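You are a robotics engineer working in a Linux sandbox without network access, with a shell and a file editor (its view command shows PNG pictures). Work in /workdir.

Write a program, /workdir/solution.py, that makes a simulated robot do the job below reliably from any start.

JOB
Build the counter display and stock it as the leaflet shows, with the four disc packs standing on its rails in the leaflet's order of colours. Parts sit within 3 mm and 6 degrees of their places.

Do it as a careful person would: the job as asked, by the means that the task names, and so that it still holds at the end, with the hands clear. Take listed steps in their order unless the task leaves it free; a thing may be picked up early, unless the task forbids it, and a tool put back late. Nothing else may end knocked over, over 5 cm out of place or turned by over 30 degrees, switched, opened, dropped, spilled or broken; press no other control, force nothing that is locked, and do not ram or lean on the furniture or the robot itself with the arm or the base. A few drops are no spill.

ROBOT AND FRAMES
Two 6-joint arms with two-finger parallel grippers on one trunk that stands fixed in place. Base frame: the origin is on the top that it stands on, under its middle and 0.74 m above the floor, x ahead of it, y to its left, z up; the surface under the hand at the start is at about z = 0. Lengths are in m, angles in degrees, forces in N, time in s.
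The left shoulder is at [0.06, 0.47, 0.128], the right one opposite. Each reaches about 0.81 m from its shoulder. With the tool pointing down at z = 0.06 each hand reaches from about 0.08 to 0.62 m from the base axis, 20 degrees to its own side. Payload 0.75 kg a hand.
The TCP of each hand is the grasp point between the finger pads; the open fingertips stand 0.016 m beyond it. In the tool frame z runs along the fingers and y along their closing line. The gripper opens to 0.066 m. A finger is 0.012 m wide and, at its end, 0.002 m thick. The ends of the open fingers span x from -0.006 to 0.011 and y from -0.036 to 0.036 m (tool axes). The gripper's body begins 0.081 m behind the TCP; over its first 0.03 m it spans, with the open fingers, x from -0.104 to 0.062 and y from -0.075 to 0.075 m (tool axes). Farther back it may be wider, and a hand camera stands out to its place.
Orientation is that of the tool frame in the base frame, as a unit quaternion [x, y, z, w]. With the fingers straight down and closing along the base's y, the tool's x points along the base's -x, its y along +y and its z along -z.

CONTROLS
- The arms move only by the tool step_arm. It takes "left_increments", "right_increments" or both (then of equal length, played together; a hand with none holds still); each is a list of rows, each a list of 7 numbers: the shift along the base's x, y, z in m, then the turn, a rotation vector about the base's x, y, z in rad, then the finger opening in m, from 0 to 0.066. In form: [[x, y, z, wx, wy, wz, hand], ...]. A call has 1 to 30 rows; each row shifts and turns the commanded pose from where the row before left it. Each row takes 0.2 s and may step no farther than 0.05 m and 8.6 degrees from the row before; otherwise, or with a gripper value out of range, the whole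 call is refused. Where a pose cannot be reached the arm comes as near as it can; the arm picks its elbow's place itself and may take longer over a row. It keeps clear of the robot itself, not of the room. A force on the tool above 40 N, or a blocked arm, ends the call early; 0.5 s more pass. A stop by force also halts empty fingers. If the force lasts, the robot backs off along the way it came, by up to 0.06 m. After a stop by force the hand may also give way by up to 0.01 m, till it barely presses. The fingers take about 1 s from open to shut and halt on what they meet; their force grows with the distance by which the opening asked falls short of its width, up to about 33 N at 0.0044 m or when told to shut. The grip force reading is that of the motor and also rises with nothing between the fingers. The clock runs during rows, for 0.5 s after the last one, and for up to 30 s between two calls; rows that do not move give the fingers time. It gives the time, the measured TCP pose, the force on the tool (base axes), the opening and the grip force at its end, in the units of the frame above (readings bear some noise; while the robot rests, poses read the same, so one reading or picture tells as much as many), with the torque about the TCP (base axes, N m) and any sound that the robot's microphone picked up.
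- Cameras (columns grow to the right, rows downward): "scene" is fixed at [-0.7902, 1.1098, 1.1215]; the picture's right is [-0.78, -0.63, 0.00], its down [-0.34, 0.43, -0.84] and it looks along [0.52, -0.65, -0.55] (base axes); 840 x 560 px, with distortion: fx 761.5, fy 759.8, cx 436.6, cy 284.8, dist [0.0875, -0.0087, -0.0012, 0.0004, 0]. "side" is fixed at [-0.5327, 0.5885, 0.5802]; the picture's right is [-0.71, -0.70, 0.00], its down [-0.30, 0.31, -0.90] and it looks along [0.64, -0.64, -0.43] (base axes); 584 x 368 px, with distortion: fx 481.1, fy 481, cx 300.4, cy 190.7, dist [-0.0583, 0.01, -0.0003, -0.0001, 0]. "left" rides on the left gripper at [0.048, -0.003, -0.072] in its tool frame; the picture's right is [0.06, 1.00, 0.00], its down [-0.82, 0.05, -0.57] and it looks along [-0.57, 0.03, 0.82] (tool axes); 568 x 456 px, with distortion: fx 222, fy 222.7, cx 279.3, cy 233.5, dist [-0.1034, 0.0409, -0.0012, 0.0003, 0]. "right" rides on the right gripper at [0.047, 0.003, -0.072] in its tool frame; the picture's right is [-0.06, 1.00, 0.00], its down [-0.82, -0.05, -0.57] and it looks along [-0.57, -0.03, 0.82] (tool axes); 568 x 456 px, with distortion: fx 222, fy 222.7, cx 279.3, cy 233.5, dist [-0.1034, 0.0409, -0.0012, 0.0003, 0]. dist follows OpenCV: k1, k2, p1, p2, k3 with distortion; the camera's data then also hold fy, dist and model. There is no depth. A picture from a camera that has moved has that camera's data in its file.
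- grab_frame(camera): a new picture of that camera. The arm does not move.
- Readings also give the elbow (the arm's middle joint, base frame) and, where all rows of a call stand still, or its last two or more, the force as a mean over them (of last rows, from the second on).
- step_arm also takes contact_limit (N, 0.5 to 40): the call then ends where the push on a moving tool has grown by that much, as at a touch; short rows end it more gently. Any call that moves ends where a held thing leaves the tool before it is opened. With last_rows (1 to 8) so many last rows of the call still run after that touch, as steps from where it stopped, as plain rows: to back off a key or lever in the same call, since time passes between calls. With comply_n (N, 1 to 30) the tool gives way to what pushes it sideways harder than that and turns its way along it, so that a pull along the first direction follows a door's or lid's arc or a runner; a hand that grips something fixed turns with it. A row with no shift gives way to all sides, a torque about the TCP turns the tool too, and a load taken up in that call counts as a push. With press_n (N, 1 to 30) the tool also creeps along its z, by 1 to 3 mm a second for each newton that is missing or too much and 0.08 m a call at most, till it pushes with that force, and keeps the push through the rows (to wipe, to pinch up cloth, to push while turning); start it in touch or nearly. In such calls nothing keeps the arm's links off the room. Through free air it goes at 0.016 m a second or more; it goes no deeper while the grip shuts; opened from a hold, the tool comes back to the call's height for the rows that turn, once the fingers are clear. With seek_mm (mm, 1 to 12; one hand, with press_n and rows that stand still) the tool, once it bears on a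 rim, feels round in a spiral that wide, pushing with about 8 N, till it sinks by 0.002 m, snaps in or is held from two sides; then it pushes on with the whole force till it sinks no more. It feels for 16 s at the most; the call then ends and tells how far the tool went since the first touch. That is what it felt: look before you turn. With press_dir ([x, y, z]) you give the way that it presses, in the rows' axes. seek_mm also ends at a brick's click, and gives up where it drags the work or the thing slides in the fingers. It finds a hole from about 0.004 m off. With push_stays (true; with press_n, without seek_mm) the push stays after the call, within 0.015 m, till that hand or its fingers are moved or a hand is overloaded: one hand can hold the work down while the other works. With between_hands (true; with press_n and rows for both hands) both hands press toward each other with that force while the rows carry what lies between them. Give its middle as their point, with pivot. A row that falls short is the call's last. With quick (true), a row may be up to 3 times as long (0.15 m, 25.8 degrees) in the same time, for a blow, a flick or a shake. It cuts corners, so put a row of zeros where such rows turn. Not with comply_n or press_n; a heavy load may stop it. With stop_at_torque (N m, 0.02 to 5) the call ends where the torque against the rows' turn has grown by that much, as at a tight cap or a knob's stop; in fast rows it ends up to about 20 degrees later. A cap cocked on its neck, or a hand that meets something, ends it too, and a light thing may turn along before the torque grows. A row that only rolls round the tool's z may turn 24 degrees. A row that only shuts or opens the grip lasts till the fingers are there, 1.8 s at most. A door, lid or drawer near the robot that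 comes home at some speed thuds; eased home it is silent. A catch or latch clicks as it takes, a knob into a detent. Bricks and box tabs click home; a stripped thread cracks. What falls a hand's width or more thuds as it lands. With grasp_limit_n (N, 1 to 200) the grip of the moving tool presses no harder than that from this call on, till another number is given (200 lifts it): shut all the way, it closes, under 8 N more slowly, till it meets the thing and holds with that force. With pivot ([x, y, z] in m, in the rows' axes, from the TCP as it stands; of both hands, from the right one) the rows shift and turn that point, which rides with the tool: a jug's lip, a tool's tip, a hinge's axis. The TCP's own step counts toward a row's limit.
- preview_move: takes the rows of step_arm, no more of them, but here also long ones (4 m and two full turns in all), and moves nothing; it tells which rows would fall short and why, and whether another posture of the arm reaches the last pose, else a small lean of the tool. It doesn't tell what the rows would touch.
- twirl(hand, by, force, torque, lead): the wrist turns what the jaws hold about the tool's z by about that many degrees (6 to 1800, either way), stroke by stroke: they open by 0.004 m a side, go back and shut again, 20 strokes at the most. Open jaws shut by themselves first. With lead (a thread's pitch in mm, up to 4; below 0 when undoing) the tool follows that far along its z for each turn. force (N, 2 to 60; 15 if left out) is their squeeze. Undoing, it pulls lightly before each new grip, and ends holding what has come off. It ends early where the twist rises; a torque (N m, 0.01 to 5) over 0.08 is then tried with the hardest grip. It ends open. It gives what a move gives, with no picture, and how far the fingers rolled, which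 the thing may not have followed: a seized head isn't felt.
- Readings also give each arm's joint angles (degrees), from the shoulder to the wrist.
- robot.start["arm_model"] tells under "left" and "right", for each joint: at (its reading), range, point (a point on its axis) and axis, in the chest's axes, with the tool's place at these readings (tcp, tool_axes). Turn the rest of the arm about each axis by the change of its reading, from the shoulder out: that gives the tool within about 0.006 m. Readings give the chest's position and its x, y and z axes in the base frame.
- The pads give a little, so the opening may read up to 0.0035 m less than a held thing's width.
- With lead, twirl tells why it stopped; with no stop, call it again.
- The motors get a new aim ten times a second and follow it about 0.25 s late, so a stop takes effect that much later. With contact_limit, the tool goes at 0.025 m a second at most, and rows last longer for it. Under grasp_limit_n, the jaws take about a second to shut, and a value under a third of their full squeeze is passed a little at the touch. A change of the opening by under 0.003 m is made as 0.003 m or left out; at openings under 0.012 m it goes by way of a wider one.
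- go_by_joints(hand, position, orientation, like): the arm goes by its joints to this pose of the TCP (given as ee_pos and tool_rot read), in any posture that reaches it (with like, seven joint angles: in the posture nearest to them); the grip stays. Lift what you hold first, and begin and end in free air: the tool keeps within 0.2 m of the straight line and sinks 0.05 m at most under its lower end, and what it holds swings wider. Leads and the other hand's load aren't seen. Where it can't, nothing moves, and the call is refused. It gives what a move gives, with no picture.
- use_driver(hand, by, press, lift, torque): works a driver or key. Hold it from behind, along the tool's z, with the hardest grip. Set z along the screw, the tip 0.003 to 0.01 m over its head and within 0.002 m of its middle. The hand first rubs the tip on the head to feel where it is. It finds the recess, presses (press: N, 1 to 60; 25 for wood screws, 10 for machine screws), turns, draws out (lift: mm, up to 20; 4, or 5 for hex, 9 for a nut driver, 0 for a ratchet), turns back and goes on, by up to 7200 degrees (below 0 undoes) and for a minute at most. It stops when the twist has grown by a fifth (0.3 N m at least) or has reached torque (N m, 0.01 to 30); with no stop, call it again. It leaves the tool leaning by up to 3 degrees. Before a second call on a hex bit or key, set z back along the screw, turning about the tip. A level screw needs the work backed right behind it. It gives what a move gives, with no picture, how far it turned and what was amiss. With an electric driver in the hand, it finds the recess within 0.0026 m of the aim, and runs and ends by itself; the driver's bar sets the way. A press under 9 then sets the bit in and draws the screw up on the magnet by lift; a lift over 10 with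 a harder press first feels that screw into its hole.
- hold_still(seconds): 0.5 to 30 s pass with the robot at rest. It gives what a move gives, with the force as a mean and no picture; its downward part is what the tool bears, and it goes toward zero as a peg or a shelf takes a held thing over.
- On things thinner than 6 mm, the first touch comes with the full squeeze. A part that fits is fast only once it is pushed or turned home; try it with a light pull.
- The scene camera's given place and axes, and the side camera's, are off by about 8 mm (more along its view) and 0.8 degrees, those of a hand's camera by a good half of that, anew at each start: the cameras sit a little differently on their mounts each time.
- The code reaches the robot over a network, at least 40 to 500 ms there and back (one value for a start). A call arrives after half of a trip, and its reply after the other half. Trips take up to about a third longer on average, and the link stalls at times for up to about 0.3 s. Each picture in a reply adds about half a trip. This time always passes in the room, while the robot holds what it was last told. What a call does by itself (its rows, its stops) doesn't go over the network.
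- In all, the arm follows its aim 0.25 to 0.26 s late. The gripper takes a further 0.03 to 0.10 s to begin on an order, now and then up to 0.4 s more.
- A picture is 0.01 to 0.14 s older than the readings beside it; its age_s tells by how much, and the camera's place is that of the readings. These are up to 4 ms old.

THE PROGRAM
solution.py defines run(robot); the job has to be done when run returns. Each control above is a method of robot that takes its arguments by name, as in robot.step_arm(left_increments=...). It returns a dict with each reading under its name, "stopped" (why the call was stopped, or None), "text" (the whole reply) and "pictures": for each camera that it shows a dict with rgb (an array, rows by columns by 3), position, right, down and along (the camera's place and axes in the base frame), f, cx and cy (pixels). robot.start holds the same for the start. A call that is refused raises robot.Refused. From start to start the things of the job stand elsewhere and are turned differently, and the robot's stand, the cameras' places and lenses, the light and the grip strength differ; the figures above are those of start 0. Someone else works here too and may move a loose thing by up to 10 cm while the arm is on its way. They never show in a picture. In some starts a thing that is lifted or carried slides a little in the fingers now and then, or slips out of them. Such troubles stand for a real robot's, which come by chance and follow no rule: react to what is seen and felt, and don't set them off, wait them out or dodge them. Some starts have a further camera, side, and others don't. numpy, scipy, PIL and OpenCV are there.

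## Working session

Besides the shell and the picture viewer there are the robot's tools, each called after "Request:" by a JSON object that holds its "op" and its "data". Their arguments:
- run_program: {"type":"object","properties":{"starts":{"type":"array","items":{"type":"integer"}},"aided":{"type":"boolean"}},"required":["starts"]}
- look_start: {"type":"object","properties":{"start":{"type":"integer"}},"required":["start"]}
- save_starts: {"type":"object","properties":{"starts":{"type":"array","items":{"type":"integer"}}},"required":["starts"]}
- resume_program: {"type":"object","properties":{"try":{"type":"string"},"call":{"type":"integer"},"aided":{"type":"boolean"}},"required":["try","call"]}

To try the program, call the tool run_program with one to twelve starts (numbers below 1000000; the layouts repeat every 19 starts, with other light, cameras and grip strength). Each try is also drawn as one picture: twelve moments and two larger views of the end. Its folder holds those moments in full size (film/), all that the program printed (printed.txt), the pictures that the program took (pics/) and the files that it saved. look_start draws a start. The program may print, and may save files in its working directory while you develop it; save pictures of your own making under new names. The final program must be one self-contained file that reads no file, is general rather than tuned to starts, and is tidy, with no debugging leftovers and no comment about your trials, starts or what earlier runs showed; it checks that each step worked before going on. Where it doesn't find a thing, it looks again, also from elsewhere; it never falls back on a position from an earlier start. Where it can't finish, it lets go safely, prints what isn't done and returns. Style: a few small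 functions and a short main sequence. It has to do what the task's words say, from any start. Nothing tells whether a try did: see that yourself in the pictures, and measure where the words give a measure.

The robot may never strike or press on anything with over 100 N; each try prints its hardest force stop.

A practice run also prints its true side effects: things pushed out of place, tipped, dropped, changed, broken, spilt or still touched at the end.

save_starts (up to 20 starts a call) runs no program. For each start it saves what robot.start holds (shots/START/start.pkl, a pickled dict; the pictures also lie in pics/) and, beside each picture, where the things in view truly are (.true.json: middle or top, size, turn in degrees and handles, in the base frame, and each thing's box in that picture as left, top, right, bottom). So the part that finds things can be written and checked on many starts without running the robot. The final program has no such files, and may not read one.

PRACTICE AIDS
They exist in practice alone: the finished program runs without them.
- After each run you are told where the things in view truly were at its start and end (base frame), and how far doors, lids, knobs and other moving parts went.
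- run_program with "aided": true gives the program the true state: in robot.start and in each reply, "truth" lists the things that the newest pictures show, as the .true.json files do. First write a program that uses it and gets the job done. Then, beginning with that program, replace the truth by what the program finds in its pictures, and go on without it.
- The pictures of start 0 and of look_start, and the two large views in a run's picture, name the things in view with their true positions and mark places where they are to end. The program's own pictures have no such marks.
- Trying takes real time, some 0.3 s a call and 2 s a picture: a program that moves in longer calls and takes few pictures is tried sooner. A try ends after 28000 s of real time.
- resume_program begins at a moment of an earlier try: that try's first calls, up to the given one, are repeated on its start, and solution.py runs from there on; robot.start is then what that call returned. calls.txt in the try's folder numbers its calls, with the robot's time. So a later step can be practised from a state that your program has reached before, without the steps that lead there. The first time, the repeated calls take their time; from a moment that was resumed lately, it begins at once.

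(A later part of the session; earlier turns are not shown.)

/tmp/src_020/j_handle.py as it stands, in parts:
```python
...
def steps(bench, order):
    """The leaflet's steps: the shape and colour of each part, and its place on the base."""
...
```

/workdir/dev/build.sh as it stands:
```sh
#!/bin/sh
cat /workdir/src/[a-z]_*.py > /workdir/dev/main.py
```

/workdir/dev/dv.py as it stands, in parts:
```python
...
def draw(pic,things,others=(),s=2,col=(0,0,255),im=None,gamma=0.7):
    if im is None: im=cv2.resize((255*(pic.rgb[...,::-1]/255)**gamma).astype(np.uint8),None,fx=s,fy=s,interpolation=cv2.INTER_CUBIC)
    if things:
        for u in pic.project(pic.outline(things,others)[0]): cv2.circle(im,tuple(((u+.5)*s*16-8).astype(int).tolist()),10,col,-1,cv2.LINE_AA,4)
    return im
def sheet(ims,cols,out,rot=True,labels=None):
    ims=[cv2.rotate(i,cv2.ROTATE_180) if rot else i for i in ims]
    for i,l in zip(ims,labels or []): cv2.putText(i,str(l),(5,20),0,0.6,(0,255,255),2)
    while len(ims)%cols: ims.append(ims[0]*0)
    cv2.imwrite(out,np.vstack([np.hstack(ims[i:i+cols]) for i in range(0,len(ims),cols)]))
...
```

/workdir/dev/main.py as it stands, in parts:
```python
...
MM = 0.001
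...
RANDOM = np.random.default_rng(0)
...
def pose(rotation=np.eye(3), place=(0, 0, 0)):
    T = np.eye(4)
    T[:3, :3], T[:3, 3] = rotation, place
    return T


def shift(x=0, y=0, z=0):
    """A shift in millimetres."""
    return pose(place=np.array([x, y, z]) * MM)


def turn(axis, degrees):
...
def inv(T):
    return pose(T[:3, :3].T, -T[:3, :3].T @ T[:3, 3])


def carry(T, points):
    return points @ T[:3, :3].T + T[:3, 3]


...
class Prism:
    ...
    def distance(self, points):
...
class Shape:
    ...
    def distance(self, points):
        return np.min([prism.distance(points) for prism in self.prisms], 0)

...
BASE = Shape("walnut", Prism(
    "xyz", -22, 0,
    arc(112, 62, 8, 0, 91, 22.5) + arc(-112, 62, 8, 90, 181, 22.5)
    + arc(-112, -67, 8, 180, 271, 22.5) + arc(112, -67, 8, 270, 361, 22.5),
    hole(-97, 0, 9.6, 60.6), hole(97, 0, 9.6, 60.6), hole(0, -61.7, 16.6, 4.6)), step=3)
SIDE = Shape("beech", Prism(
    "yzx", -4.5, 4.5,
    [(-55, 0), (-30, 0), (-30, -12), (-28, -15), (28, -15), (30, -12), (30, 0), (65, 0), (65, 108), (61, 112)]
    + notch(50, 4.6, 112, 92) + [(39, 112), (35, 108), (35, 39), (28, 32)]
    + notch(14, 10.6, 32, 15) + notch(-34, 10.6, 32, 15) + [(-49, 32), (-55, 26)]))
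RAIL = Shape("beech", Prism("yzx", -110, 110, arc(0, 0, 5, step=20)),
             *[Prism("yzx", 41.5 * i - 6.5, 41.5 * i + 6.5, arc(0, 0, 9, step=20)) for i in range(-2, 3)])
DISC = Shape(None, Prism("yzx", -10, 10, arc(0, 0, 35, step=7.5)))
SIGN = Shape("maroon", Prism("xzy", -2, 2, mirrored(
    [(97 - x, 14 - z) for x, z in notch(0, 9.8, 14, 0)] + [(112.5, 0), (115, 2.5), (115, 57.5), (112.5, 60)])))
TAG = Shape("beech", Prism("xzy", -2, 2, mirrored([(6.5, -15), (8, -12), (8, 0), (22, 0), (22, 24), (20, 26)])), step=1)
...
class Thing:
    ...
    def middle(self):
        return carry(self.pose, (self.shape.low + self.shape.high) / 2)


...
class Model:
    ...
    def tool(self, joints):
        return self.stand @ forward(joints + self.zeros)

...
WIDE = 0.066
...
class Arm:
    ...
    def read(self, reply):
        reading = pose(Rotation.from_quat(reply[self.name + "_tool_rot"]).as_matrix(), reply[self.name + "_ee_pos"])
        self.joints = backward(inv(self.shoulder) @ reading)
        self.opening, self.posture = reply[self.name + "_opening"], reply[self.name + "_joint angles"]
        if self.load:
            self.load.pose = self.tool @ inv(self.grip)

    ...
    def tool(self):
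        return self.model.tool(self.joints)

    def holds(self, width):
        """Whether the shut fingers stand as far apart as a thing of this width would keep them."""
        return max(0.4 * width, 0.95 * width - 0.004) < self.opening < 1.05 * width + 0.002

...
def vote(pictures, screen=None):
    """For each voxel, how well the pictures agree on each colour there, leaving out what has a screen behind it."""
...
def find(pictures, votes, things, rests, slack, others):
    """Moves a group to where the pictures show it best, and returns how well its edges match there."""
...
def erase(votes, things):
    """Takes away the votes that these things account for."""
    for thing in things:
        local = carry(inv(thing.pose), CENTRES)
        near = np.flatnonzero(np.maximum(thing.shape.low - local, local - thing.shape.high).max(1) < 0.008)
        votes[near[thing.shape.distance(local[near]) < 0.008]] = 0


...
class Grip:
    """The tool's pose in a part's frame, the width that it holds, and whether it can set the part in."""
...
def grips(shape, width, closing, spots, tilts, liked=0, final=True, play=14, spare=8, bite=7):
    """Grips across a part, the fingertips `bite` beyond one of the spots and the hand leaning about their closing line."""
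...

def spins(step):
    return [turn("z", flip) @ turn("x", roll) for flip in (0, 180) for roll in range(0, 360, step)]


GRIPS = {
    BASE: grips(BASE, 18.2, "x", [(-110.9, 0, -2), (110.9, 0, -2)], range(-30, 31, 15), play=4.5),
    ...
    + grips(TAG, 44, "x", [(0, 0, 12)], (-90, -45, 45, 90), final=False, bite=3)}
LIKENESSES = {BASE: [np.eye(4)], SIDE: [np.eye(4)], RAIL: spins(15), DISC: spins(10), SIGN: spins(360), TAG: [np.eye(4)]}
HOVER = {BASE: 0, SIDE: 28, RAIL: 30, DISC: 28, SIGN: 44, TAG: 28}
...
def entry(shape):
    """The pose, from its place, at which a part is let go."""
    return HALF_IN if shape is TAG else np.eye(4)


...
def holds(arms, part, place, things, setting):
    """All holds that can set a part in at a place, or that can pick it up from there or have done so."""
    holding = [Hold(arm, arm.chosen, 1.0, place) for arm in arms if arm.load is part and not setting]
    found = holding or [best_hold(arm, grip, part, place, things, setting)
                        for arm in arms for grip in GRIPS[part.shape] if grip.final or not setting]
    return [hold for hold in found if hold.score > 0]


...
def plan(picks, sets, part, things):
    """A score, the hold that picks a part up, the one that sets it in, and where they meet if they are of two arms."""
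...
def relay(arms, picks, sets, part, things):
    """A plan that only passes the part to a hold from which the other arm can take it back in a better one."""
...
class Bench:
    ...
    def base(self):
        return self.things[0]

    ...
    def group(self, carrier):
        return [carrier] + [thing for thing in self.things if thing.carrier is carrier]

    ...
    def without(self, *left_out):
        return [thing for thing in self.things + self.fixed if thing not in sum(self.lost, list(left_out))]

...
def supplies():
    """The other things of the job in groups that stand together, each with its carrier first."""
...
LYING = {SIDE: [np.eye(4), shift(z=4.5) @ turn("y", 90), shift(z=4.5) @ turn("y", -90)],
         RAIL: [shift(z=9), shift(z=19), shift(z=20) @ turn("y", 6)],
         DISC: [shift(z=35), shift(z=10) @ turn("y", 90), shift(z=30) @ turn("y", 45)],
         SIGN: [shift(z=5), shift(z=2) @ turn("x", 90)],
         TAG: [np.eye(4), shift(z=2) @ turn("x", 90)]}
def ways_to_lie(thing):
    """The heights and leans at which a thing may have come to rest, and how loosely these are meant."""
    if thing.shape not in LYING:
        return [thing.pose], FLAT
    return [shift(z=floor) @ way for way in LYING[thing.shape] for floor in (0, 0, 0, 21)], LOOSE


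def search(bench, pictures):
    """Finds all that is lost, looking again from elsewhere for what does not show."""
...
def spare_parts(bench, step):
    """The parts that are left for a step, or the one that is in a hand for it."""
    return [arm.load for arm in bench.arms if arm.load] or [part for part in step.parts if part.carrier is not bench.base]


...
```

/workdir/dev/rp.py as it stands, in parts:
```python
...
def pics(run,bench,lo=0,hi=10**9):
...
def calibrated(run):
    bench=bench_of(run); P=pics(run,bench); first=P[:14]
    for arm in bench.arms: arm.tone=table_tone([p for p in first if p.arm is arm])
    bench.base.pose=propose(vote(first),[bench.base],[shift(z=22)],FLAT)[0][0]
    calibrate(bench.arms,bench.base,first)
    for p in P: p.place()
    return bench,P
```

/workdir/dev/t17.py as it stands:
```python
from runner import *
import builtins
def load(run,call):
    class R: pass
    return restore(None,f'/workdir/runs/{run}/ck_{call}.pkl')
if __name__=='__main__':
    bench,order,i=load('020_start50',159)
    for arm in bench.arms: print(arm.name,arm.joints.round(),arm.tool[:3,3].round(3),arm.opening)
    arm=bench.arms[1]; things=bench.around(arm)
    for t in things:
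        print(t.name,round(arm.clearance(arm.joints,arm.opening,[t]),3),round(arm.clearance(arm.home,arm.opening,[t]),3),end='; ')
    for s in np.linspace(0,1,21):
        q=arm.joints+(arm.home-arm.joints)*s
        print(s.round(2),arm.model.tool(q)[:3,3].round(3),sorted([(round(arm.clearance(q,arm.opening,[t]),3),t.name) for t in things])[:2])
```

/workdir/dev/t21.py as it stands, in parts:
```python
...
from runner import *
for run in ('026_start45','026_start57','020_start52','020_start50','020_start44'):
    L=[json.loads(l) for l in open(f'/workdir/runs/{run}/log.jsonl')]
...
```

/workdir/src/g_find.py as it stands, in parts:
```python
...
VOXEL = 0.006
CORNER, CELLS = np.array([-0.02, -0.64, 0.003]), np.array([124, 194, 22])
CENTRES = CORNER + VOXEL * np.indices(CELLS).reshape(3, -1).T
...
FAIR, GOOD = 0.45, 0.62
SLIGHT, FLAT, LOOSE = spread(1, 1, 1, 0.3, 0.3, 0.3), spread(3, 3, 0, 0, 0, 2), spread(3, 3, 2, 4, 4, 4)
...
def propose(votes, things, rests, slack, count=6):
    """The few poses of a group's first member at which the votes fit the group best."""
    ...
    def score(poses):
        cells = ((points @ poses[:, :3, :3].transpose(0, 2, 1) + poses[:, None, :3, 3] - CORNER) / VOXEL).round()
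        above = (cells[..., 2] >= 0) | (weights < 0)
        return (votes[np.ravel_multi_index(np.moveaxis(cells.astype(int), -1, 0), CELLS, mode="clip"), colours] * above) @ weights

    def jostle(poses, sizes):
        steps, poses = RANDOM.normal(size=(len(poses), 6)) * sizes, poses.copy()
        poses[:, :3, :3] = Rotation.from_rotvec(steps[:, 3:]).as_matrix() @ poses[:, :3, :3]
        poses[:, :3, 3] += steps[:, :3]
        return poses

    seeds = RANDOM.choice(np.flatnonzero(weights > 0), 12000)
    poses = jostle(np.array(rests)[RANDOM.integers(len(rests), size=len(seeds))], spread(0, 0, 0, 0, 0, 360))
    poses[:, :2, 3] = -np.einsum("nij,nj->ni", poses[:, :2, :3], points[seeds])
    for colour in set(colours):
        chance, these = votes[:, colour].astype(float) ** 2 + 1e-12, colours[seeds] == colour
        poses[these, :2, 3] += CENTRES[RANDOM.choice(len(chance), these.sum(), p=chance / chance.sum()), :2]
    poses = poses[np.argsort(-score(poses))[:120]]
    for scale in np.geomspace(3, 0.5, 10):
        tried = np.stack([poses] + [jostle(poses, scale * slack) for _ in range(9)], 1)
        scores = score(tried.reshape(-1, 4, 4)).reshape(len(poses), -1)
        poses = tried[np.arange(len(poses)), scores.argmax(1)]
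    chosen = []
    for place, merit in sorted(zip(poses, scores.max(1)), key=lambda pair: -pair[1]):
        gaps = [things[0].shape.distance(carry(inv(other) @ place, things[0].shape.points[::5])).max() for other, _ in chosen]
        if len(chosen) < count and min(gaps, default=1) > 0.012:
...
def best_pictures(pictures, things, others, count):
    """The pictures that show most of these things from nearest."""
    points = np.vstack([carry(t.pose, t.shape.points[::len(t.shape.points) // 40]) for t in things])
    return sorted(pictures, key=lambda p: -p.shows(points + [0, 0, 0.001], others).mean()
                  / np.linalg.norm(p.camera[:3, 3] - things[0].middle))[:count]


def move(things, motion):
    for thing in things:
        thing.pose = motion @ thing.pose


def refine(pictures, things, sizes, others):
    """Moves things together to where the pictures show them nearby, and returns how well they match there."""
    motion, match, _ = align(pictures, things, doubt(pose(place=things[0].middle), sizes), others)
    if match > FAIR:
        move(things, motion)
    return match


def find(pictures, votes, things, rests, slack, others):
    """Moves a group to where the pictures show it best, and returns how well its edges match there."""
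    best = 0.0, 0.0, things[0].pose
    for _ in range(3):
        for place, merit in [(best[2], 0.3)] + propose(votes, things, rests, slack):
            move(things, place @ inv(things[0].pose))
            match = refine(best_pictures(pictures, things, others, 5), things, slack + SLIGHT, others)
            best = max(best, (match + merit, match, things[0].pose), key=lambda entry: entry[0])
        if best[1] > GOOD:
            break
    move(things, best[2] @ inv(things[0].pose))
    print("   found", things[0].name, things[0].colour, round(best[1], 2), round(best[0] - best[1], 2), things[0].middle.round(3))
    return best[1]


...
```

View /workdir/v/a.png

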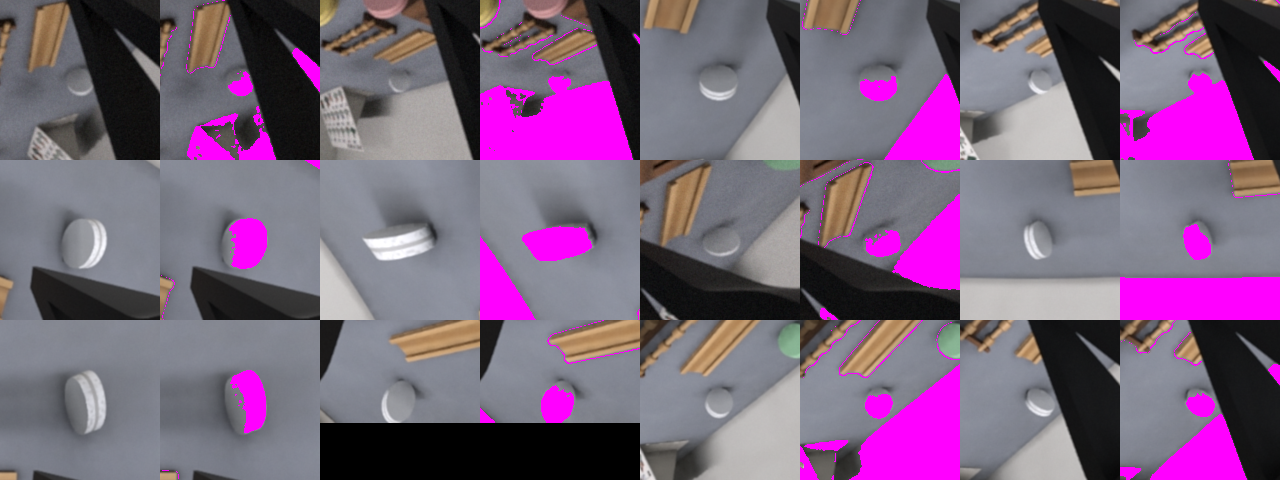

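```bash
cd /workdir && cat > dev/t23.py <<'E'
from rp import *
import sys
ims=[]
for run in ('028_start53','028_start47','028_start49','028_start46'):
    bench,P=calibrated(run); P=P[:34]
    bench.lost=supplies(); bench.things+=sum(bench.lost,[])
    g=bench.lost[0]; votes=vote(P); find(P,votes,g,*ways_to_lie(g[0]),bench.without(*bench.fixed)); bench.lost.remove(g)
    bench.tent.pose=g[0].pose@turn('x',29.3)@shift(z=-5)
    votes=vote(P,g[1]); erase(votes,bench.without())
    pickle.dump(votes,open(f'/workdir/v/votes_{run}.pkl','wb'))
    W=votes[:,6].reshape(CELLS)
    ims.append(np.hstack([W[::-1,::-1,5],W[::-1,::-1,-1],(W[::-1,::-1,5]-W[::-1,::-1,-1]).clip(0)]))
cv2.imwrite('/workdir/v/a.png',cv2.resize(np.vstack(ims)*255,None,fx=2,fy=2))
E
cd dev && python t23.py
```

```text
   calibration [0.79 0.73 0.77 0.74 0.72 0.8  0.77 0.85 0.89 0.84 0.87 0.8  0.84 0.79] [0.2 0.3 0.4 0.5 0.4 0.4 0.4 1.  0.7 0.6 0.8 0.5 1.3 0.7]
   found plan walnut 0.8 0.35 [ 0.532 -0.037  0.061]
   calibration [0.86 0.8  0.82 0.84 0.8  0.84 0.84 0.86 0.84 0.92 0.92 0.88 0.9  0.89] [1.2 0.4 0.5 0.3 0.4 0.6 0.9 0.5 0.6 0.7 0.3 0.5 0.3 0.3]
   found plan walnut 0.73 0.37 [ 0.556 -0.132  0.06 ]
   calibration [0.83 0.85 0.86 0.86 0.84 0.82 0.85 0.84 0.87 0.81 0.88 0.9  0.89 0.92] [1.2 5.2 1.2 1.1 0.8 1.5 0.6 0.6 0.7 0.3 0.7 0.8 0.5 0.4]
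   found plan walnut 0.72 0.4 [ 0.491 -0.144  0.061]
   calibration [0.85 0.75 0.85 0.88 0.83 0.87 0.9  0.89 0.89 0.8  0.87 0.81 0.93 0.84] [0.5 0.5 0.9 0.4 0.6 0.5 0.6 0.9 0.6 1.9 0.7 0.9 0.5 0.9]
   found plan walnut 0.79 0.33 [ 0.506 -0.086  0.06 ][ WARN:0@75.354] global loadsave.cpp:1063 imwrite_ Unsupported depth image for selected encoder is fallbacked to CV_8U.
```

View /workdir/v/a.png

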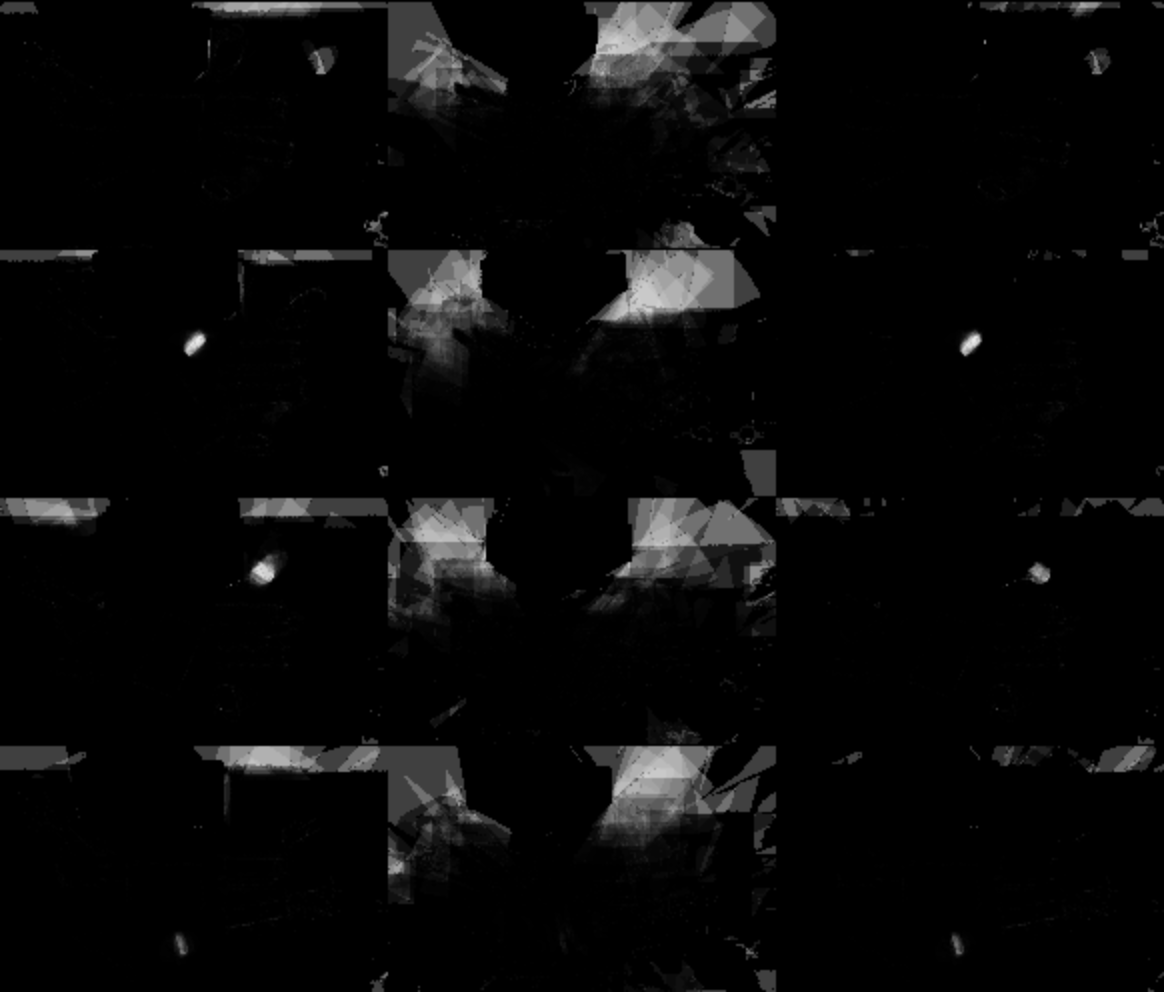

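```bash
cd /workdir && python - <<'E'
p='src/g_find.py'; s=open(p).read()
s=s.replace("np.array([124, 194, 22])","np.array([110, 194, 22])")
old=s[s.index("    poses[:, :2, 3] = -np.einsum"):s.index("    poses = poses[np.argsort(-score(poses))[:120]]")]
new='''    poses[:, :2, 3] = 0
    spots = np.einsum("nij,nj->ni", poses[:, :3, :3], points[seeds]) + poses[:, :3, 3]
    layers = (spots[:, 2] // VOXEL).astype(int).clip(0, CELLS[2] - 1)
    for colour, layer in set(zip(colours[seeds], layers)):
        chance, these = votes[layer::CELLS[2], colour].astype(float) ** 2 + 1e-12, (colours[seeds] == colour) & (layers == layer)
        poses[these, :2, 3] = RANDOM.choice(CENTRES[layer::CELLS[2], :2], these.sum(), p=chance / chance.sum()) - spots[these, :2]
'''
s=s.replace(old,new)
old=s[s.index("    best = 0.0, 0.0, things[0].pose"):s.index("    move(things, best[2] @ inv(things[0].pose))")]
new='''    best, votes = (0.0, 0.0, things[0].pose), votes.copy()
    for _ in range(3):
        for place, merit in [(best[2], 0.3)] + propose(votes, things, rests, slack):
            move(things, place @ inv(things[0].pose))
            match = refine(best_pictures(pictures, things, others, 5), things, slack + SLIGHT, others)
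            best = max(best, (match + merit, match, things[0].pose), key=lambda entry: entry[0])
            if match < 0.25 and things[0].shape is DISC:
                erase(votes, things)
        if best[1] > GOOD:
            break
'''
open(p,'w').write(s)
E
sh dev/build.sh; cat > dev/t24.py <<'E'
from rp import *
import sys,time
for run in sys.argv[1:]:
    print(run); bench,P=calibrated(run); P=P[:34]; t=time.time()
    bench.lost=supplies(); bench.things+=sum(bench.lost,[])
    bench.survey=lambda spots:1/0
    try: search(bench,P)
    except ZeroDivisionError: print('LOST',[g[0].name for g in bench.lost])
    print(round(time.time()-t),'s')
E
cd dev; (python t24.py 028_start53 028_start46 028_start47 > /tmp/a.txt 2>&1 &) ; python t24.py 028_start48 028_start49 028_start51 > /tmp/b.txt 2>&1; sleep 20; cat /tmp/a.txt /tmp/b.txt | cut -c1-70 | grep -v calib
```

```text
028_start53
   found plan walnut 0.8 0.35 [ 0.532 -0.037  0.061]
   found rack beech 0.63 0.41 [0.392 0.262 0.01 ]
   found sign rest beech 0.64 0.38 [0.205 0.208 0.008]
   found rail rest walnut 0.63 0.66 [ 0.279 -0.254  0.012]
   found pack rest beech 0.75 0.58 [ 0.416 -0.246  0.006]
   found pack pink 0.81 0.83 [ 0.235 -0.034  0.035]
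   found pack yellow 0.75 0.79 [ 0.153 -0.124  0.035]
   found pack green 0.75 0.68 [ 0.553 -0.161  0.035]
   found pack white 0.72 0.42 [ 0.531 -0.432  0.036]
42 s
028_start46
   found plan walnut 0.79 0.41 [ 0.506 -0.086  0.06 ]
   found rack beech 0.74 0.44 [0.356 0.264 0.01 ]
   found sign rest beech 0.77 0.4 [0.099 0.186 0.009]
   found rail rest walnut 0.67 0.66 [ 0.219 -0.255  0.012]
   found pack rest beech 0.75 0.58 [ 0.369 -0.246  0.007]
   found pack pink 0.85 0.83 [ 0.195 -0.028  0.034]
   found pack yellow 0.84 0.67 [ 0.248 -0.43   0.035]
   found pack green 0.77 0.67 [ 0.444 -0.364  0.036]
   found pack white 0.85 0.46 [ 0.124 -0.018  0.034]
37 s
028_start47
   found plan walnut 0.72 0.43 [ 0.556 -0.132  0.06 ]
   found rack beech 0.72 0.43 [0.412 0.25  0.01 ]
   found sign rest beech 0.77 0.4 [0.287 0.273 0.008]
   found rail rest walnut 0.69 0.65 [ 0.289 -0.298  0.011]
   found pack rest beech 0.72 0.58 [ 0.421 -0.297  0.   ]
   found pack pink 0.71 0.56 [ 0.534 -0.451  0.036]
   found pack yellow 0.76 0.68 [ 0.528 -0.376  0.035]
   found pack green 0.8 0.77 [ 0.144 -0.228  0.034]
   found pack white 0.67 0.71 [ 0.427 -0.063  0.036]
38 s
028_start48
   found plan walnut 0.75 0.37 [ 0.512 -0.129  0.06 ]
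   found rack beech 0.76 0.36 [0.374 0.3   0.011]
   found sign rest beech 0.84 0.36 [0.197 0.205 0.008]
   found rail rest walnut 0.71 0.7 [ 0.257 -0.244  0.01 ]
   found pack rest beech 0.81 0.64 [ 0.378 -0.243  0.006]
   found pack pink 0.87 0.8 [ 0.096 -0.14   0.034]
   found pack yellow 0.78 0.69 [ 0.522 -0.24   0.035]
   found pack green 0.86 0.83 [0.149 0.013 0.035]
   found pack white 0.81 0.69 [ 0.442 -0.177  0.035]
41 s
028_start49
   found plan walnut 0.72 0.35 [ 0.491 -0.144  0.061]
   found rack beech 0.75 0.38 [0.364 0.272 0.009]
   found sign rest beech 0.8 0.39 [0.21  0.32  0.007]
   found rail rest walnut 0.68 0.67 [ 0.243 -0.242  0.012]
   found pack rest beech 0.76 0.58 [ 0.373 -0.241  0.007]
   found pack pink 0.86 0.64 [ 0.47  -0.437  0.036]
   found pack yellow 0.84 0.78 [ 0.321 -0.306  0.036]
   found pack green 0.82 0.75 [ 0.116 -0.155  0.035]
   found pack white 0.77 0.65 [ 0.491 -0.266  0.034]
39 s
028_start51
   found plan walnut 0.78 0.35 [ 0.554 -0.168  0.06 ]
   found rack beech 0.7 0.45 [0.409 0.196 0.01 ]
   found sign rest beech 0.84 0.38 [0.18  0.132 0.007]
   found rail rest walnut 0.77 0.63 [ 0.274 -0.326  0.012]
   found pack rest beech 0.83 0.58 [ 0.415 -0.297  0.007]
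   found pack pink 0.82 0.74 [ 0.073 -0.086  0.034]
   found pack yellow 0.88 0.73 [ 0.522 -0.297  0.036]
   found pack green 0.83 0.77 [ 0.232 -0.131  0.035]
   found pack white 0.82 0.6 [ 0.491 -0.063  0.034]
38 s
```

```bash
cd /workdir && cat > dev/t25.py <<'E'
from rp import *
from t17 import load
bench,_=load('028_start46',520)
step=bench.steps[9]; part=step.parts[0]; goal=bench.base.pose@step.place
print(part.pose.round(3)); things=bench.without(part)
print('gap',[(t.name,round(distance(carry(part.pose,part.shape.points),[t]),3)) for t in things if distance(carry(part.pose,part.shape.points),[t])<0.03])
t=time.time()
picks,sets=holds(bench.arms,part,part.pose,things,False),holds(bench.arms,part,goal,things,True)
d=lambda H:[(h.arm.name,GRIPS[TAG].index(h.grip),round(h.score,2)) for h in H]
print(d(picks)); print(d(sets))
for i,g in enumerate(GRIPS[TAG]): print(i,g.width,g.tool[:3,2].round(2),(g.tool[:3,3]/MM).round(1),g.tool[:3,0].round(1))
P=pics('028_start46',bench,496,520)
sv.sheet([sv.draw(p,[part],[],s=1) for p in P[:6]],3,'/workdir/v/a.png')
E
cd dev; python t25.py
```

```text
[[-0.998 -0.026 -0.057  0.279]
 [-0.057  0.002  0.998  0.261]
 [-0.026  1.    -0.004  0.001]
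 [ 0.     0.     0.     1.   ]]
gap [('rack', np.float64(0.009))]
[]
[('left', 0, np.float64(0.36)), ('left', 1, np.float64(0.25)), ('left', 2, np.float64(0.65)), ('left', 3, np.float64(0.22)), ('left', 4, np.float64(0.75)), ('left', 5, np.float64(0.15)), ('left', 6, np.float64(0.6)), ('left', 7, np.float64(0.08)), ('left', 8, np.float64(0.23)), ('left', 9, np.float64(0.04)), ('right', 2, np.float64(0.11)), ('right', 3, np.float64(0.28)), ('right', 4, np.float64(0.15)), ('right', 5, np.float64(0.75)), ('right', 6, np.float64(0.19)), ('right', 7, np.float64(0.65)), ('right', 8, np.float64(0.21)), ('right', 9, np.float64(0.36))]
0 0.004 [ 0.34  0.   -0.94] [ 1.3  0.  29.1] [-0.9  0.  -0.3]
1 0.004 [ 0.34  0.   -0.94] [-8.1 -0.  25.7] [0.9 0.  0.3]
2 0.004 [ 0.17  0.   -0.98] [ 3.2  0.  28.7] [-1.   0.  -0.2]
3 0.004 [ 0.17  0.   -0.98] [-6.7 -0.  27. ] [1.  0.  0.2]
4 0.004 [ 0.  0. -1.] [ 5.  0. 28.] [-1.  0. -0.]
5 0.004 [ 0.  0. -1.] [-5. -0. 28.] [1. 0. 0.]
6 0.004 [-0.17  0.   -0.98] [ 6.7  0.  27. ] [-1.   0.   0.2]
7 0.004 [-0.17  0.   -0.98] [-3.2 -0.  28.7] [ 1.   0.  -0.2]
8 0.004 [-0.34  0.   -0.94] [ 8.1  0.  25.7] [-0.9  0.   0.3]
9 0.004 [-0.34  0.   -0.94] [-1.3 -0.  29.1] [ 0.9  0.  -0.3]
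10 0.004 [0.71 0.   0.71] [-10.6   0.   -9.5] [ 0.7  0.  -0.7]
11 0.004 [0.71 0.   0.71] [ -3.5  -0.  -16.6] [-0.7  0.   0.7]
12 0.004 [0.87 0.   0.5 ] [-11.2   0.   -6.7] [ 0.5  0.  -0.9]
13 0.004 [0.87 0.   0.5 ] [ -6.2  -0.  -15.3] [-0.5  0.   0.9]
14 0.004 [-0.87  0.    0.5 ] [  6.2   0.  -15.3] [0.5 0.  0.9]
15 0.004 [-0.87  0.    0.5 ] [11.2 -0.  -6.7] [-0.5  0.  -0.9]
16 0.004 [-0.71  0.    0.71] [  3.5   0.  -16.6] [0.7 0.  0.7]
17 0.004 [-0.71  0.    0.71] [10.6 -0.  -9.5] [-0.7  0.  -0.7]
18 0.044 [0. 1. 0.] [ -0. -14.  17.] [ 0.  0. -1.]
19 0.044 [0. 1. 0.] [ -0. -14.   7.] [-0. -0.  1.]
20 0.044 [ 0.    0.71 -0.71] [-0.  -6.4 25.4] [-0.  -0.7 -0.7]
21 0.044 [ 0.    0.71 -0.71] [ -0.  -13.4  18.4] [-0.   0.7  0.7]
22 0.044 [-0.   -0.71 -0.71] [ 0.  13.4 18.4] [-0.  -0.7  0.7]
23 0.044 [-0.   -0.71 -0.71] [ 0.   6.4 25.4] [-0.   0.7 -0.7]
24 0.044 [-0. -1. -0.] [ 0. 14.  7.] [-0. -0.  1.]
25 0.044 [-0. -1. -0.] [ 0. 14. 17.] [-0.  0. -1.]
```

View /workdir/v/a.png

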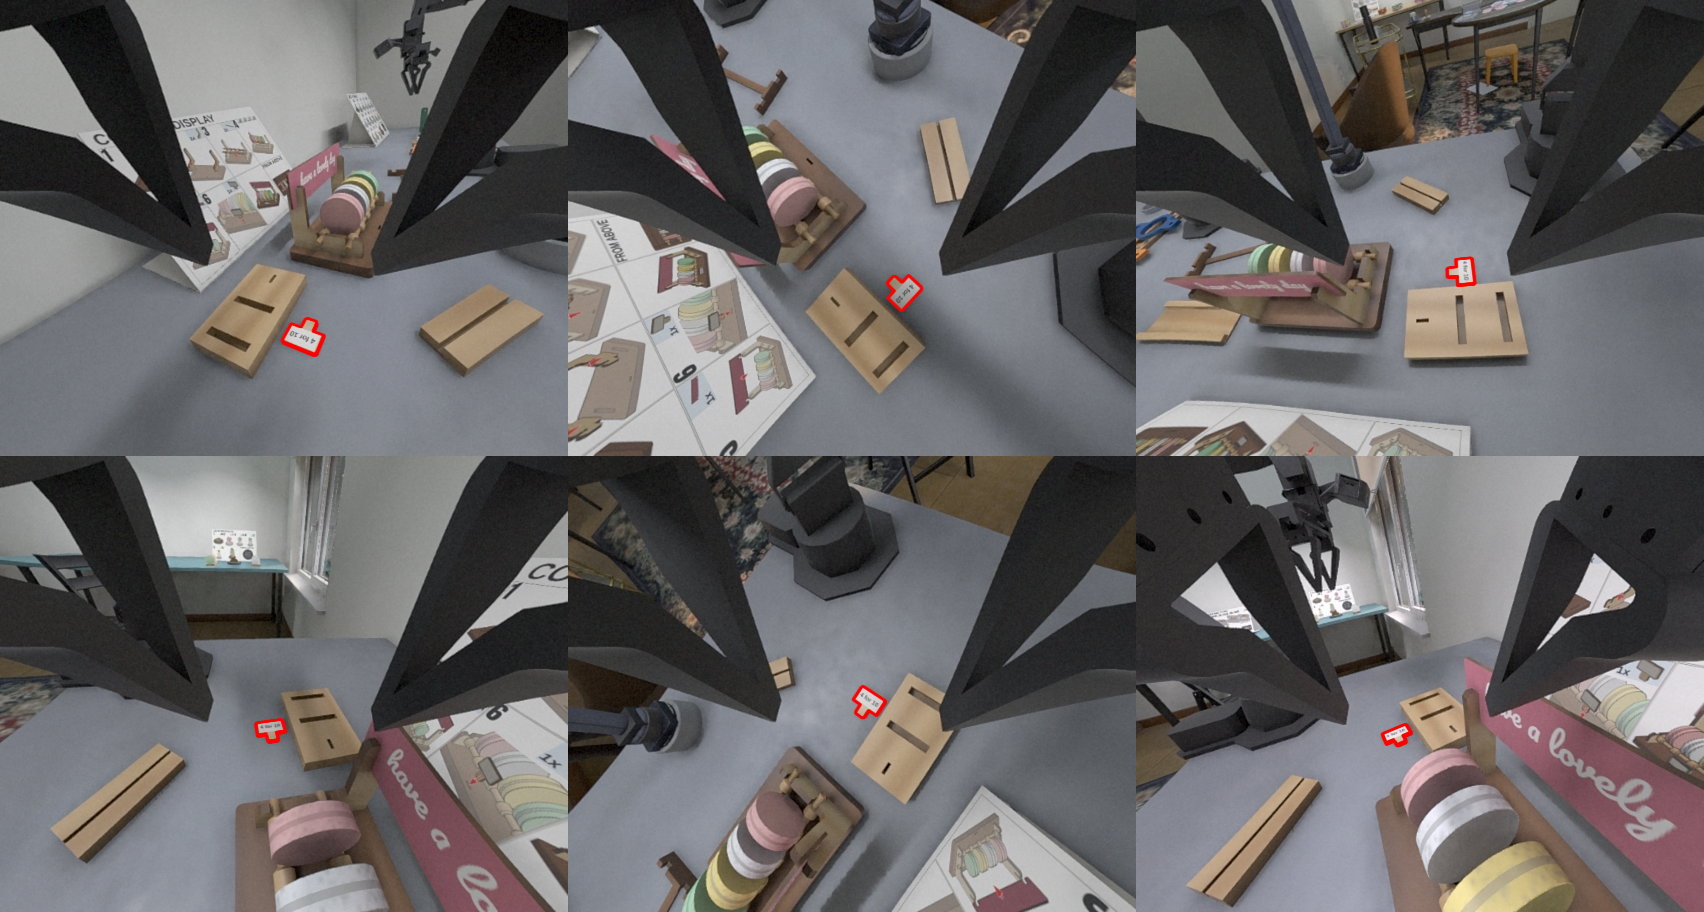

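```bash
cd /workdir && python - <<'E'
p='src/h_plan.py'; s=open(p).read()
old=s[s.index("GRIPS = {"):s.index("LIKENESSES =")]
new='''FROM_FACES = {"x": (-90, -60, 60, 90), "y": (-90, -60, 60, 90), "z": (0, 30, -30, 180, 150, 210)}
GRIPS = {
    BASE: grips(BASE, 18.2, "x", [(-110.9, 0, -2), (110.9, 0, -2)], range(-30, 31, 15), play=4.5),
    SIDE: grips(SIDE, 9, "x", [(0, -10, 16)], range(-70, 31, 10), -20)
    + grips(SIDE, 9, "x", [(0, 50, 78), (0, 50, 50), (0, -10, 20)], range(-90, 91, 15), final=False),
    RAIL: grips(RAIL, 18, "y", [(0, 0, -1)], range(-45, 46, 15))
    + grips(RAIL, 18, "y", [(-41.5, 0, -1), (41.5, 0, -1)], range(-60, 61, 15), final=False),
    DISC: grips(DISC, 20, "x", [(0, 0, 19)], [0], play=12),
    SIGN: grips(SIGN, 4, "y", [(0, 0, 42), (-30, 0, 42), (30, 0, 42)], range(-60, 61, 15))
    + grips(SIGN, 4, "y", [(-65, 0, 42), (65, 0, 42)], range(-60, 61, 15), final=False),
    TAG: grips(TAG, 4, "y", [(0, 0, 18)], range(-20, 21, 10), play=10, spare=4)
    + grips(TAG, 4, "y", [(0, 0, -6)], (-135, -120, 120, 135, 180), final=False)
    + grips(TAG, 4, "y", [(-17, 0, 10)], (-90, -120), final=False) + grips(TAG, 4, "y", [(17, 0, 10)], (90, 120), final=False)}
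GRIPS[SIDE] += edge_grips(SIDE, "x", "y", (30, 50, 55), (30, 50, 80)) + edge_grips(SIDE, "x", "z", (47, -10, 8.5))
GRIPS[DISC] += edge_grips(DISC, "x", "y", (60, 0, 21))
GRIPS[SIGN] += edge_grips(SIGN, "y", "z", (60, -15, 30), (60, 15, 30), (60, -50, 30), (60, 50, 30))
GRIPS[TAG] += edge_grips(TAG, "y", "x", (44, 0, 12), (16, 0, -7)) + edge_grips(TAG, "y", "z", (41, 0, 5.5), (26, -15, 13), (26, 15, 13))
'''
new=new[new.index("GRIPS = {"):]
s=s.replace(old,new)
s=s.replace('''def spins(step):''','''def edge_grips(shape, normal, closing, *spans):
    """Grips across the edges of a part that lies flat; each span is a width and its middle in the part's plane."""
    found, axes = [], np.eye(3)
    n, y = "xyz".index(normal), axes["xyz".index(closing)]
    for (width, *middle), face, flip, tilt in itertools.product(spans, (1, -1), (1, -1), (0, -25, 25)):
        tool = pose(np.c_[np.cross(flip * y, face * axes[n]), flip * y, face * axes[n]], np.insert(middle, n, 0) * MM)
        tool = tool @ shift(z=shape.high[n] / MM) @ turn("y", tilt) @ shift(-6, 0, -17)
        found.append(Grip(tool, width, 0.2 + abs(tilt) / 100, False, min(10, WIDE / MM - width), 6))
    return found


def spins(step):''')
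open(p,'w').write(s)
E
sh dev/build.sh; cat > dev/t26.py <<'E'
from rp import *
from t17 import load
import sys,re
rng=np.random.default_rng(int(sys.argv[1]))
kinds=sys.argv[2].split(',')
def cks(run): return [int(m.group(1)) for m in re.finditer(r'CHECKPOINT (\d+) (stock|fit)',open(f'/workdir/runs/{run}/debug.txt').read())]
FL={SIDE:LYING[SIDE][1:],RAIL:LYING[RAIL][:1],DISC:LYING[DISC][1:2],SIGN:LYING[SIGN][1:],TAG:[shift(z=2)@turn('x',90),shift(z=2)@turn('x',-90)]}
for run in ('028_start46','028_start47','028_start48','028_start49','028_start51','026_start57'):
    C=cks(run)
    for i in range(10):
        bench=load(run,C[i]); step=bench.steps[i]
        part=spare_parts(bench,step)[0]
        if part.name not in kinds or i in (5,6): continue
        start=part.middle.copy(); goal=bench.base.pose@step.place; things=bench.without(part)
        for k in range(2 if i<8 else 4):
            while True:
                xy=start[:2]+(goal[:2,3]-start[:2])*rng.uniform(0,.7)+rng.normal(size=2)*.05
                T=turn('z',rng.uniform(0,360))@FL[part.shape][rng.integers(len(FL[part.shape]))]
                T[:2,3]+=xy-carry(T,(part.shape.low+part.shape.high)/2)[:2]
                gap=distance(carry(T,part.shape.points),things)
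                if gap>0.001: break
            part.pose=T; t=time.time()
            picks,sets=holds(bench.arms,part,part.pose,things,False),holds(bench.arms,part,goal,things,True)
            way=plan(picks,sets,part,things); kind='pass' if way[3] else 'direct'
            if way[0]<=0:
                try: way=relay(bench.arms,picks,sets,part,things); kind='relay'
                except Trouble: kind='NONE'
            print(run[4:],part.name,xy.round(2),'gap',round(gap*1000),len(picks),len(sets),kind,round(way[0],2),*([f'{h.arm.name[0]}{GRIPS[part.shape].index(h.grip)}' for h in way[1:3]] if kind!='NONE' else []),round(time.time()-t),'s',flush=True)
E
cd dev; cp main.py /tmp/main_new.py; (timeout 550 python t26.py 1 tag,sign > /tmp/a.txt 2>&1 &) ; timeout 550 python t26.py 2 side,pack > /tmp/b.txt 2>&1; cat /tmp/a.txt /tmp/b.txt
```

```text
start46 sign [0.17 0.07] gap 2 40 54 pass 0.14 l82 r8 1 s
start46 sign [0.18 0.11] gap 8 38 54 pass 0.15 r97 l3 1 s
start46 sign [0.17 0.08] gap 9 52 54 pass 0.16 r91 l6 1 s
start46 sign [0.15 0.1 ] gap 11 60 54 pass 0.17 r91 l6 1 s
start46 tag [0.4  0.16] gap 10 0 18 NONE 0.0 0 s
start46 tag [0.2 0.1] gap 7 6 18 pass 0.11 l49 r5 0 s
start46 tag [0.25 0.2 ] gap 30 20 18 pass 0.02 l50 r5 1 s
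start46 tag [0.41 0.16] gap 15 5 18 pass 0.1 l49 r5 0 s
start47 sign [0.2 0.2] gap 16 48 34 pass 0.17 l88 r4 1 s
start47 sign [0.18 0.24] gap 30 48 34 pass 0.17 l103 r5 1 s
start47 sign [0.12 0.16] gap 21 34 34 pass 0.18 l103 r5 1 s
start47 sign [0.25 0.13] gap 6 30 34 pass 0.16 l103 r4 1 s
start47 tag [0.34 0.06] gap 9 6 14 pass 0.11 l37 r4 1 s
start47 tag [0.24 0.12] gap 10 13 14 pass 0.09 l40 r7 1 s
start47 tag [0.32 0.13] gap 22 19 14 pass 0.11 l34 r7 1 s
start47 tag [0.26 0.15] gap 23 29 14 pass 0.11 l37 r4 1 s
start48 sign [0.1  0.08] gap 30 52 46 pass 0.14 r88 l9 1 s
start48 sign [0.13 0.13] gap 8 50 46 pass 0.15 l94 r0 1 s
start48 sign [0.12 0.13] gap 3 42 46 pass 0.15 l91 r8 1 s
start48 sign [0.13 0.12] gap 4 40 46 pass 0.14 l82 r0 1 s
start48 tag [0.36 0.18] gap 14 3 16 pass 0.11 l28 r5 0 s
start48 tag [0.3  0.17] gap 3 4 16 relay 0.02 l36 r16 2 s
start48 tag [0.3 0.2] gap 21 22 16 pass 0.1 l31 r7 1 s
start48 tag [0.32 0.22] gap 3 3 16 relay 0.04 l33 r12 2 s
start49 sign [0.26 0.19] gap 4 48 60 pass 0.17 l94 r5 1 s
start49 sign [0.13 0.15] gap 6 22 60 pass 0.16 l94 r3 2 s
start49 sign [0.22 0.2 ] gap 2 44 60 pass 0.16 l82 r3 1 s
start49 sign [0.19 0.18] gap 26 48 60 pass 0.17 l88 r4 1 s
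start49 tag [0.33 0.19] gap 3 9 10 relay 0.17 l31 r11 3 s
start49 tag [0.31 0.18] gap 25 29 10 relay 0.06 l35 r44 6 s
start49 tag [0.3  0.12] gap 20 12 10 relay 0.03 l53 r50 5 s
start49 tag [0.47 0.26] gap 22 9 10 relay 0.07 l53 r39 3 s
start51 sign [0.11 0.12] gap 13 50 34 pass 0.15 l100 r9 1 s
start51 sign [0.1  0.06] gap 21 32 34 pass 0.15 l88 r1 1 s
start51 sign [ 0.16 -0.01] gap 13 70 34 pass 0.15 l100 r8 1 s
start51 sign [0.23 0.19] gap 3 30 34 pass 0.14 l82 r8 1 s
start51 tag [0.5  0.05] gap 6 0 17 NONE 0.0 0 s
start51 tag [0.47 0.06] gap 10 0 17 NONE 0.0 0 s
start51 tag [0.33 0.13] gap 5 5 17 pass 0.01 l72 r8 1 s
start51 tag [0.48 0.14] gap 3 5 17 pass 0.05 l49 r5 1 s
start57 sign [0.18 0.19] gap 5 12 32 relay 0.16 l85 r0 1 s
start57 sign [0.2  0.18] gap 4 18 32 relay 0.17 l100 r41 1 s
start57 sign [0.14 0.27] gap 1 10 32 relay 0.17 l94 r1 3 s
start57 sign [0.19 0.19] gap 4 10 32 relay 0.16 l100 r41 1 s
start57 tag [0.27 0.15] gap 1 2 18 pass 0.05 l42 r5 0 s
start57 tag [0.4  0.11] gap 9 5 18 pass 0.11 l37 r2 1 s
start57 tag [0.29 0.15] gap 7 4 18 pass 0.01 l72 r8 1 s
start57 tag [0.3  0.15] gap 8 2 18 pass 0.06 l34 r5 1 s
start46 side [0.31 0.33] gap 9 4 13 pass 0.08 l70 r6 0 s
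start46 side [0.37 0.36] gap 8 15 13 pass 0.15 l73 r11 0 s
start46 side [0.35 0.43] gap 30 18 12 pass 0.0 l70 r2 0 s
start46 side [0.35 0.41] gap 30 18 12 pass 0.0 l73 r2 0 s
start46 pack [ 0.14 -0.07] gap 8 16 4 pass 0.16 r5 l1 3 s
start46 pack [0.13 0.03] gap 4 18 4 pass 0.17 r11 l1 3 s
start46 pack [ 0.5  -0.33] gap 30 12 4 pass 0.13 r8 l0 3 s
start46 pack [ 0.44 -0.4 ] gap 24 12 4 pass 0.13 r2 l0 4 s
start47 side [0.24 0.12] gap 18 12 6 pass 0.1 l70 r8 1 s
start47 side [0.24 0.12] gap 18 12 6 pass 0.14 l73 r8 0 s
start47 side [0.38 0.06] gap 23 15 6 pass 0.0 r74 l2 0 s
start47 side [0.44 0.13] gap 4 5 6 relay 0.18 l100 r30 1 s
start47 pack [ 0.51 -0.29] gap 19 12 4 pass 0.17 r2 l0 2 s
start47 pack [ 0.42 -0.13] gap 7 12 4 pass 0.18 r2 l1 2 s
start47 pack [ 0.09 -0.29] gap 30 12 4 pass 0.13 r2 l0 3 s
start47 pack [ 0.15 -0.25] gap 30 12 4 pass 0.12 r11 l0 4 s
start48 side [0.28 0.43] gap 5 15 21 pass 0.13 l85 r11 1 s
start48 side [0.4  0.22] gap 2 5 21 pass 0.12 l73 r11 0 s
start48 side [0.31 0.26] gap 6 8 7 relay 0.07 l79 r25 0 s
start48 side [0.3  0.24] gap 13 14 7 relay 0.17 l103 r25 1 s
start48 pack [ 0.2  -0.03] gap 2 22 4 pass 0.18 r2 l0 3 s
start48 pack [ 0.12 -0.07] gap 30 22 4 pass 0.17 r8 l0 4 s
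start48 pack [0.21 0.02] gap 19 24 4 pass 0.13 l11 r1 5 s
start48 pack [0.2  0.01] gap 24 24 4 pass 0.13 l5 r1 5 s
start49 side [0.29 0.14] gap 10 20 11 pass 0.06 r84 l9 1 s
start49 side [0.39 0.04] gap 8 12 11 relay 0.15 l79 r24 1 s
start49 side [0.37 0.36] gap 19 16 9 relay 0.16 l73 r24 1 s
start49 side [0.29 0.17] gap 3 15 9 relay 0.16 l103 r23 0 s
start49 pack [ 0.37 -0.42] gap 30 12 4 pass 0.17 r2 l1 3 s
start49 pack [ 0.48 -0.42] gap 30 12 4 pass 0.17 r5 l1 3 s
start49 pack [ 0.03 -0.15] gap 30 20 4 pass 0.13 r2 l0 4 s
start49 pack [ 0.17 -0.19] gap 14 18 4 pass 0.12 r5 l1 4 s
start51 side [0.28 0.18] gap 9 15 6 pass 0.14 l85 r9 0 s
start51 side [0.46 0.28] gap 25 13 6 pass 0.14 l73 r8 0 s
start51 side [0.45 0.27] gap 10 8 9 pass 0.07 l73 r4 0 s
start51 side [0.28 0.19] gap 3 12 9 pass 0.11 l76 r4 0 s
start51 pack [ 0.23 -0.03] gap 19 24 4 pass 0.17 r8 l1 3 s
start51 pack [ 0.06 -0.07] gap 2 12 4 pass 0.17 r11 l1 2 s
start51 pack [ 0.23 -0.08] gap 18 24 4 pass 0.11 l11 r1 4 s
start51 pack [ 0.2  -0.15] gap 30 20 4 pass 0.1 r5 l1 4 s
start57 side [0.34 0.36] gap 9 6 12 pass 0.07 l80 r11 0 s
start57 side [0.34 0.4 ] gap 13 12 12 pass 0.13 l76 r6 0 s
start57 side [0.47 0.29] gap 6 13 6 pass 0.12 l76 r8 1 s
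start57 side [0.28 0.2 ] gap 6 12 6 pass 0.11 l85 r8 1 s
start57 pack [ 0.23 -0.44] gap 30 12 4 pass 0.17 r2 l0 3 s
start57 pack [ 0.18 -0.1 ] gap 3 22 4 pass 0.17 r5 l0 3 s
start57 pack [ 0.3  -0.22] gap 2 12 4 pass 0.13 r8 l1 3 s
start57 pack [ 0.49 -0.41] gap 30 12 4 pass 0.13 r2 l1 3 s
```

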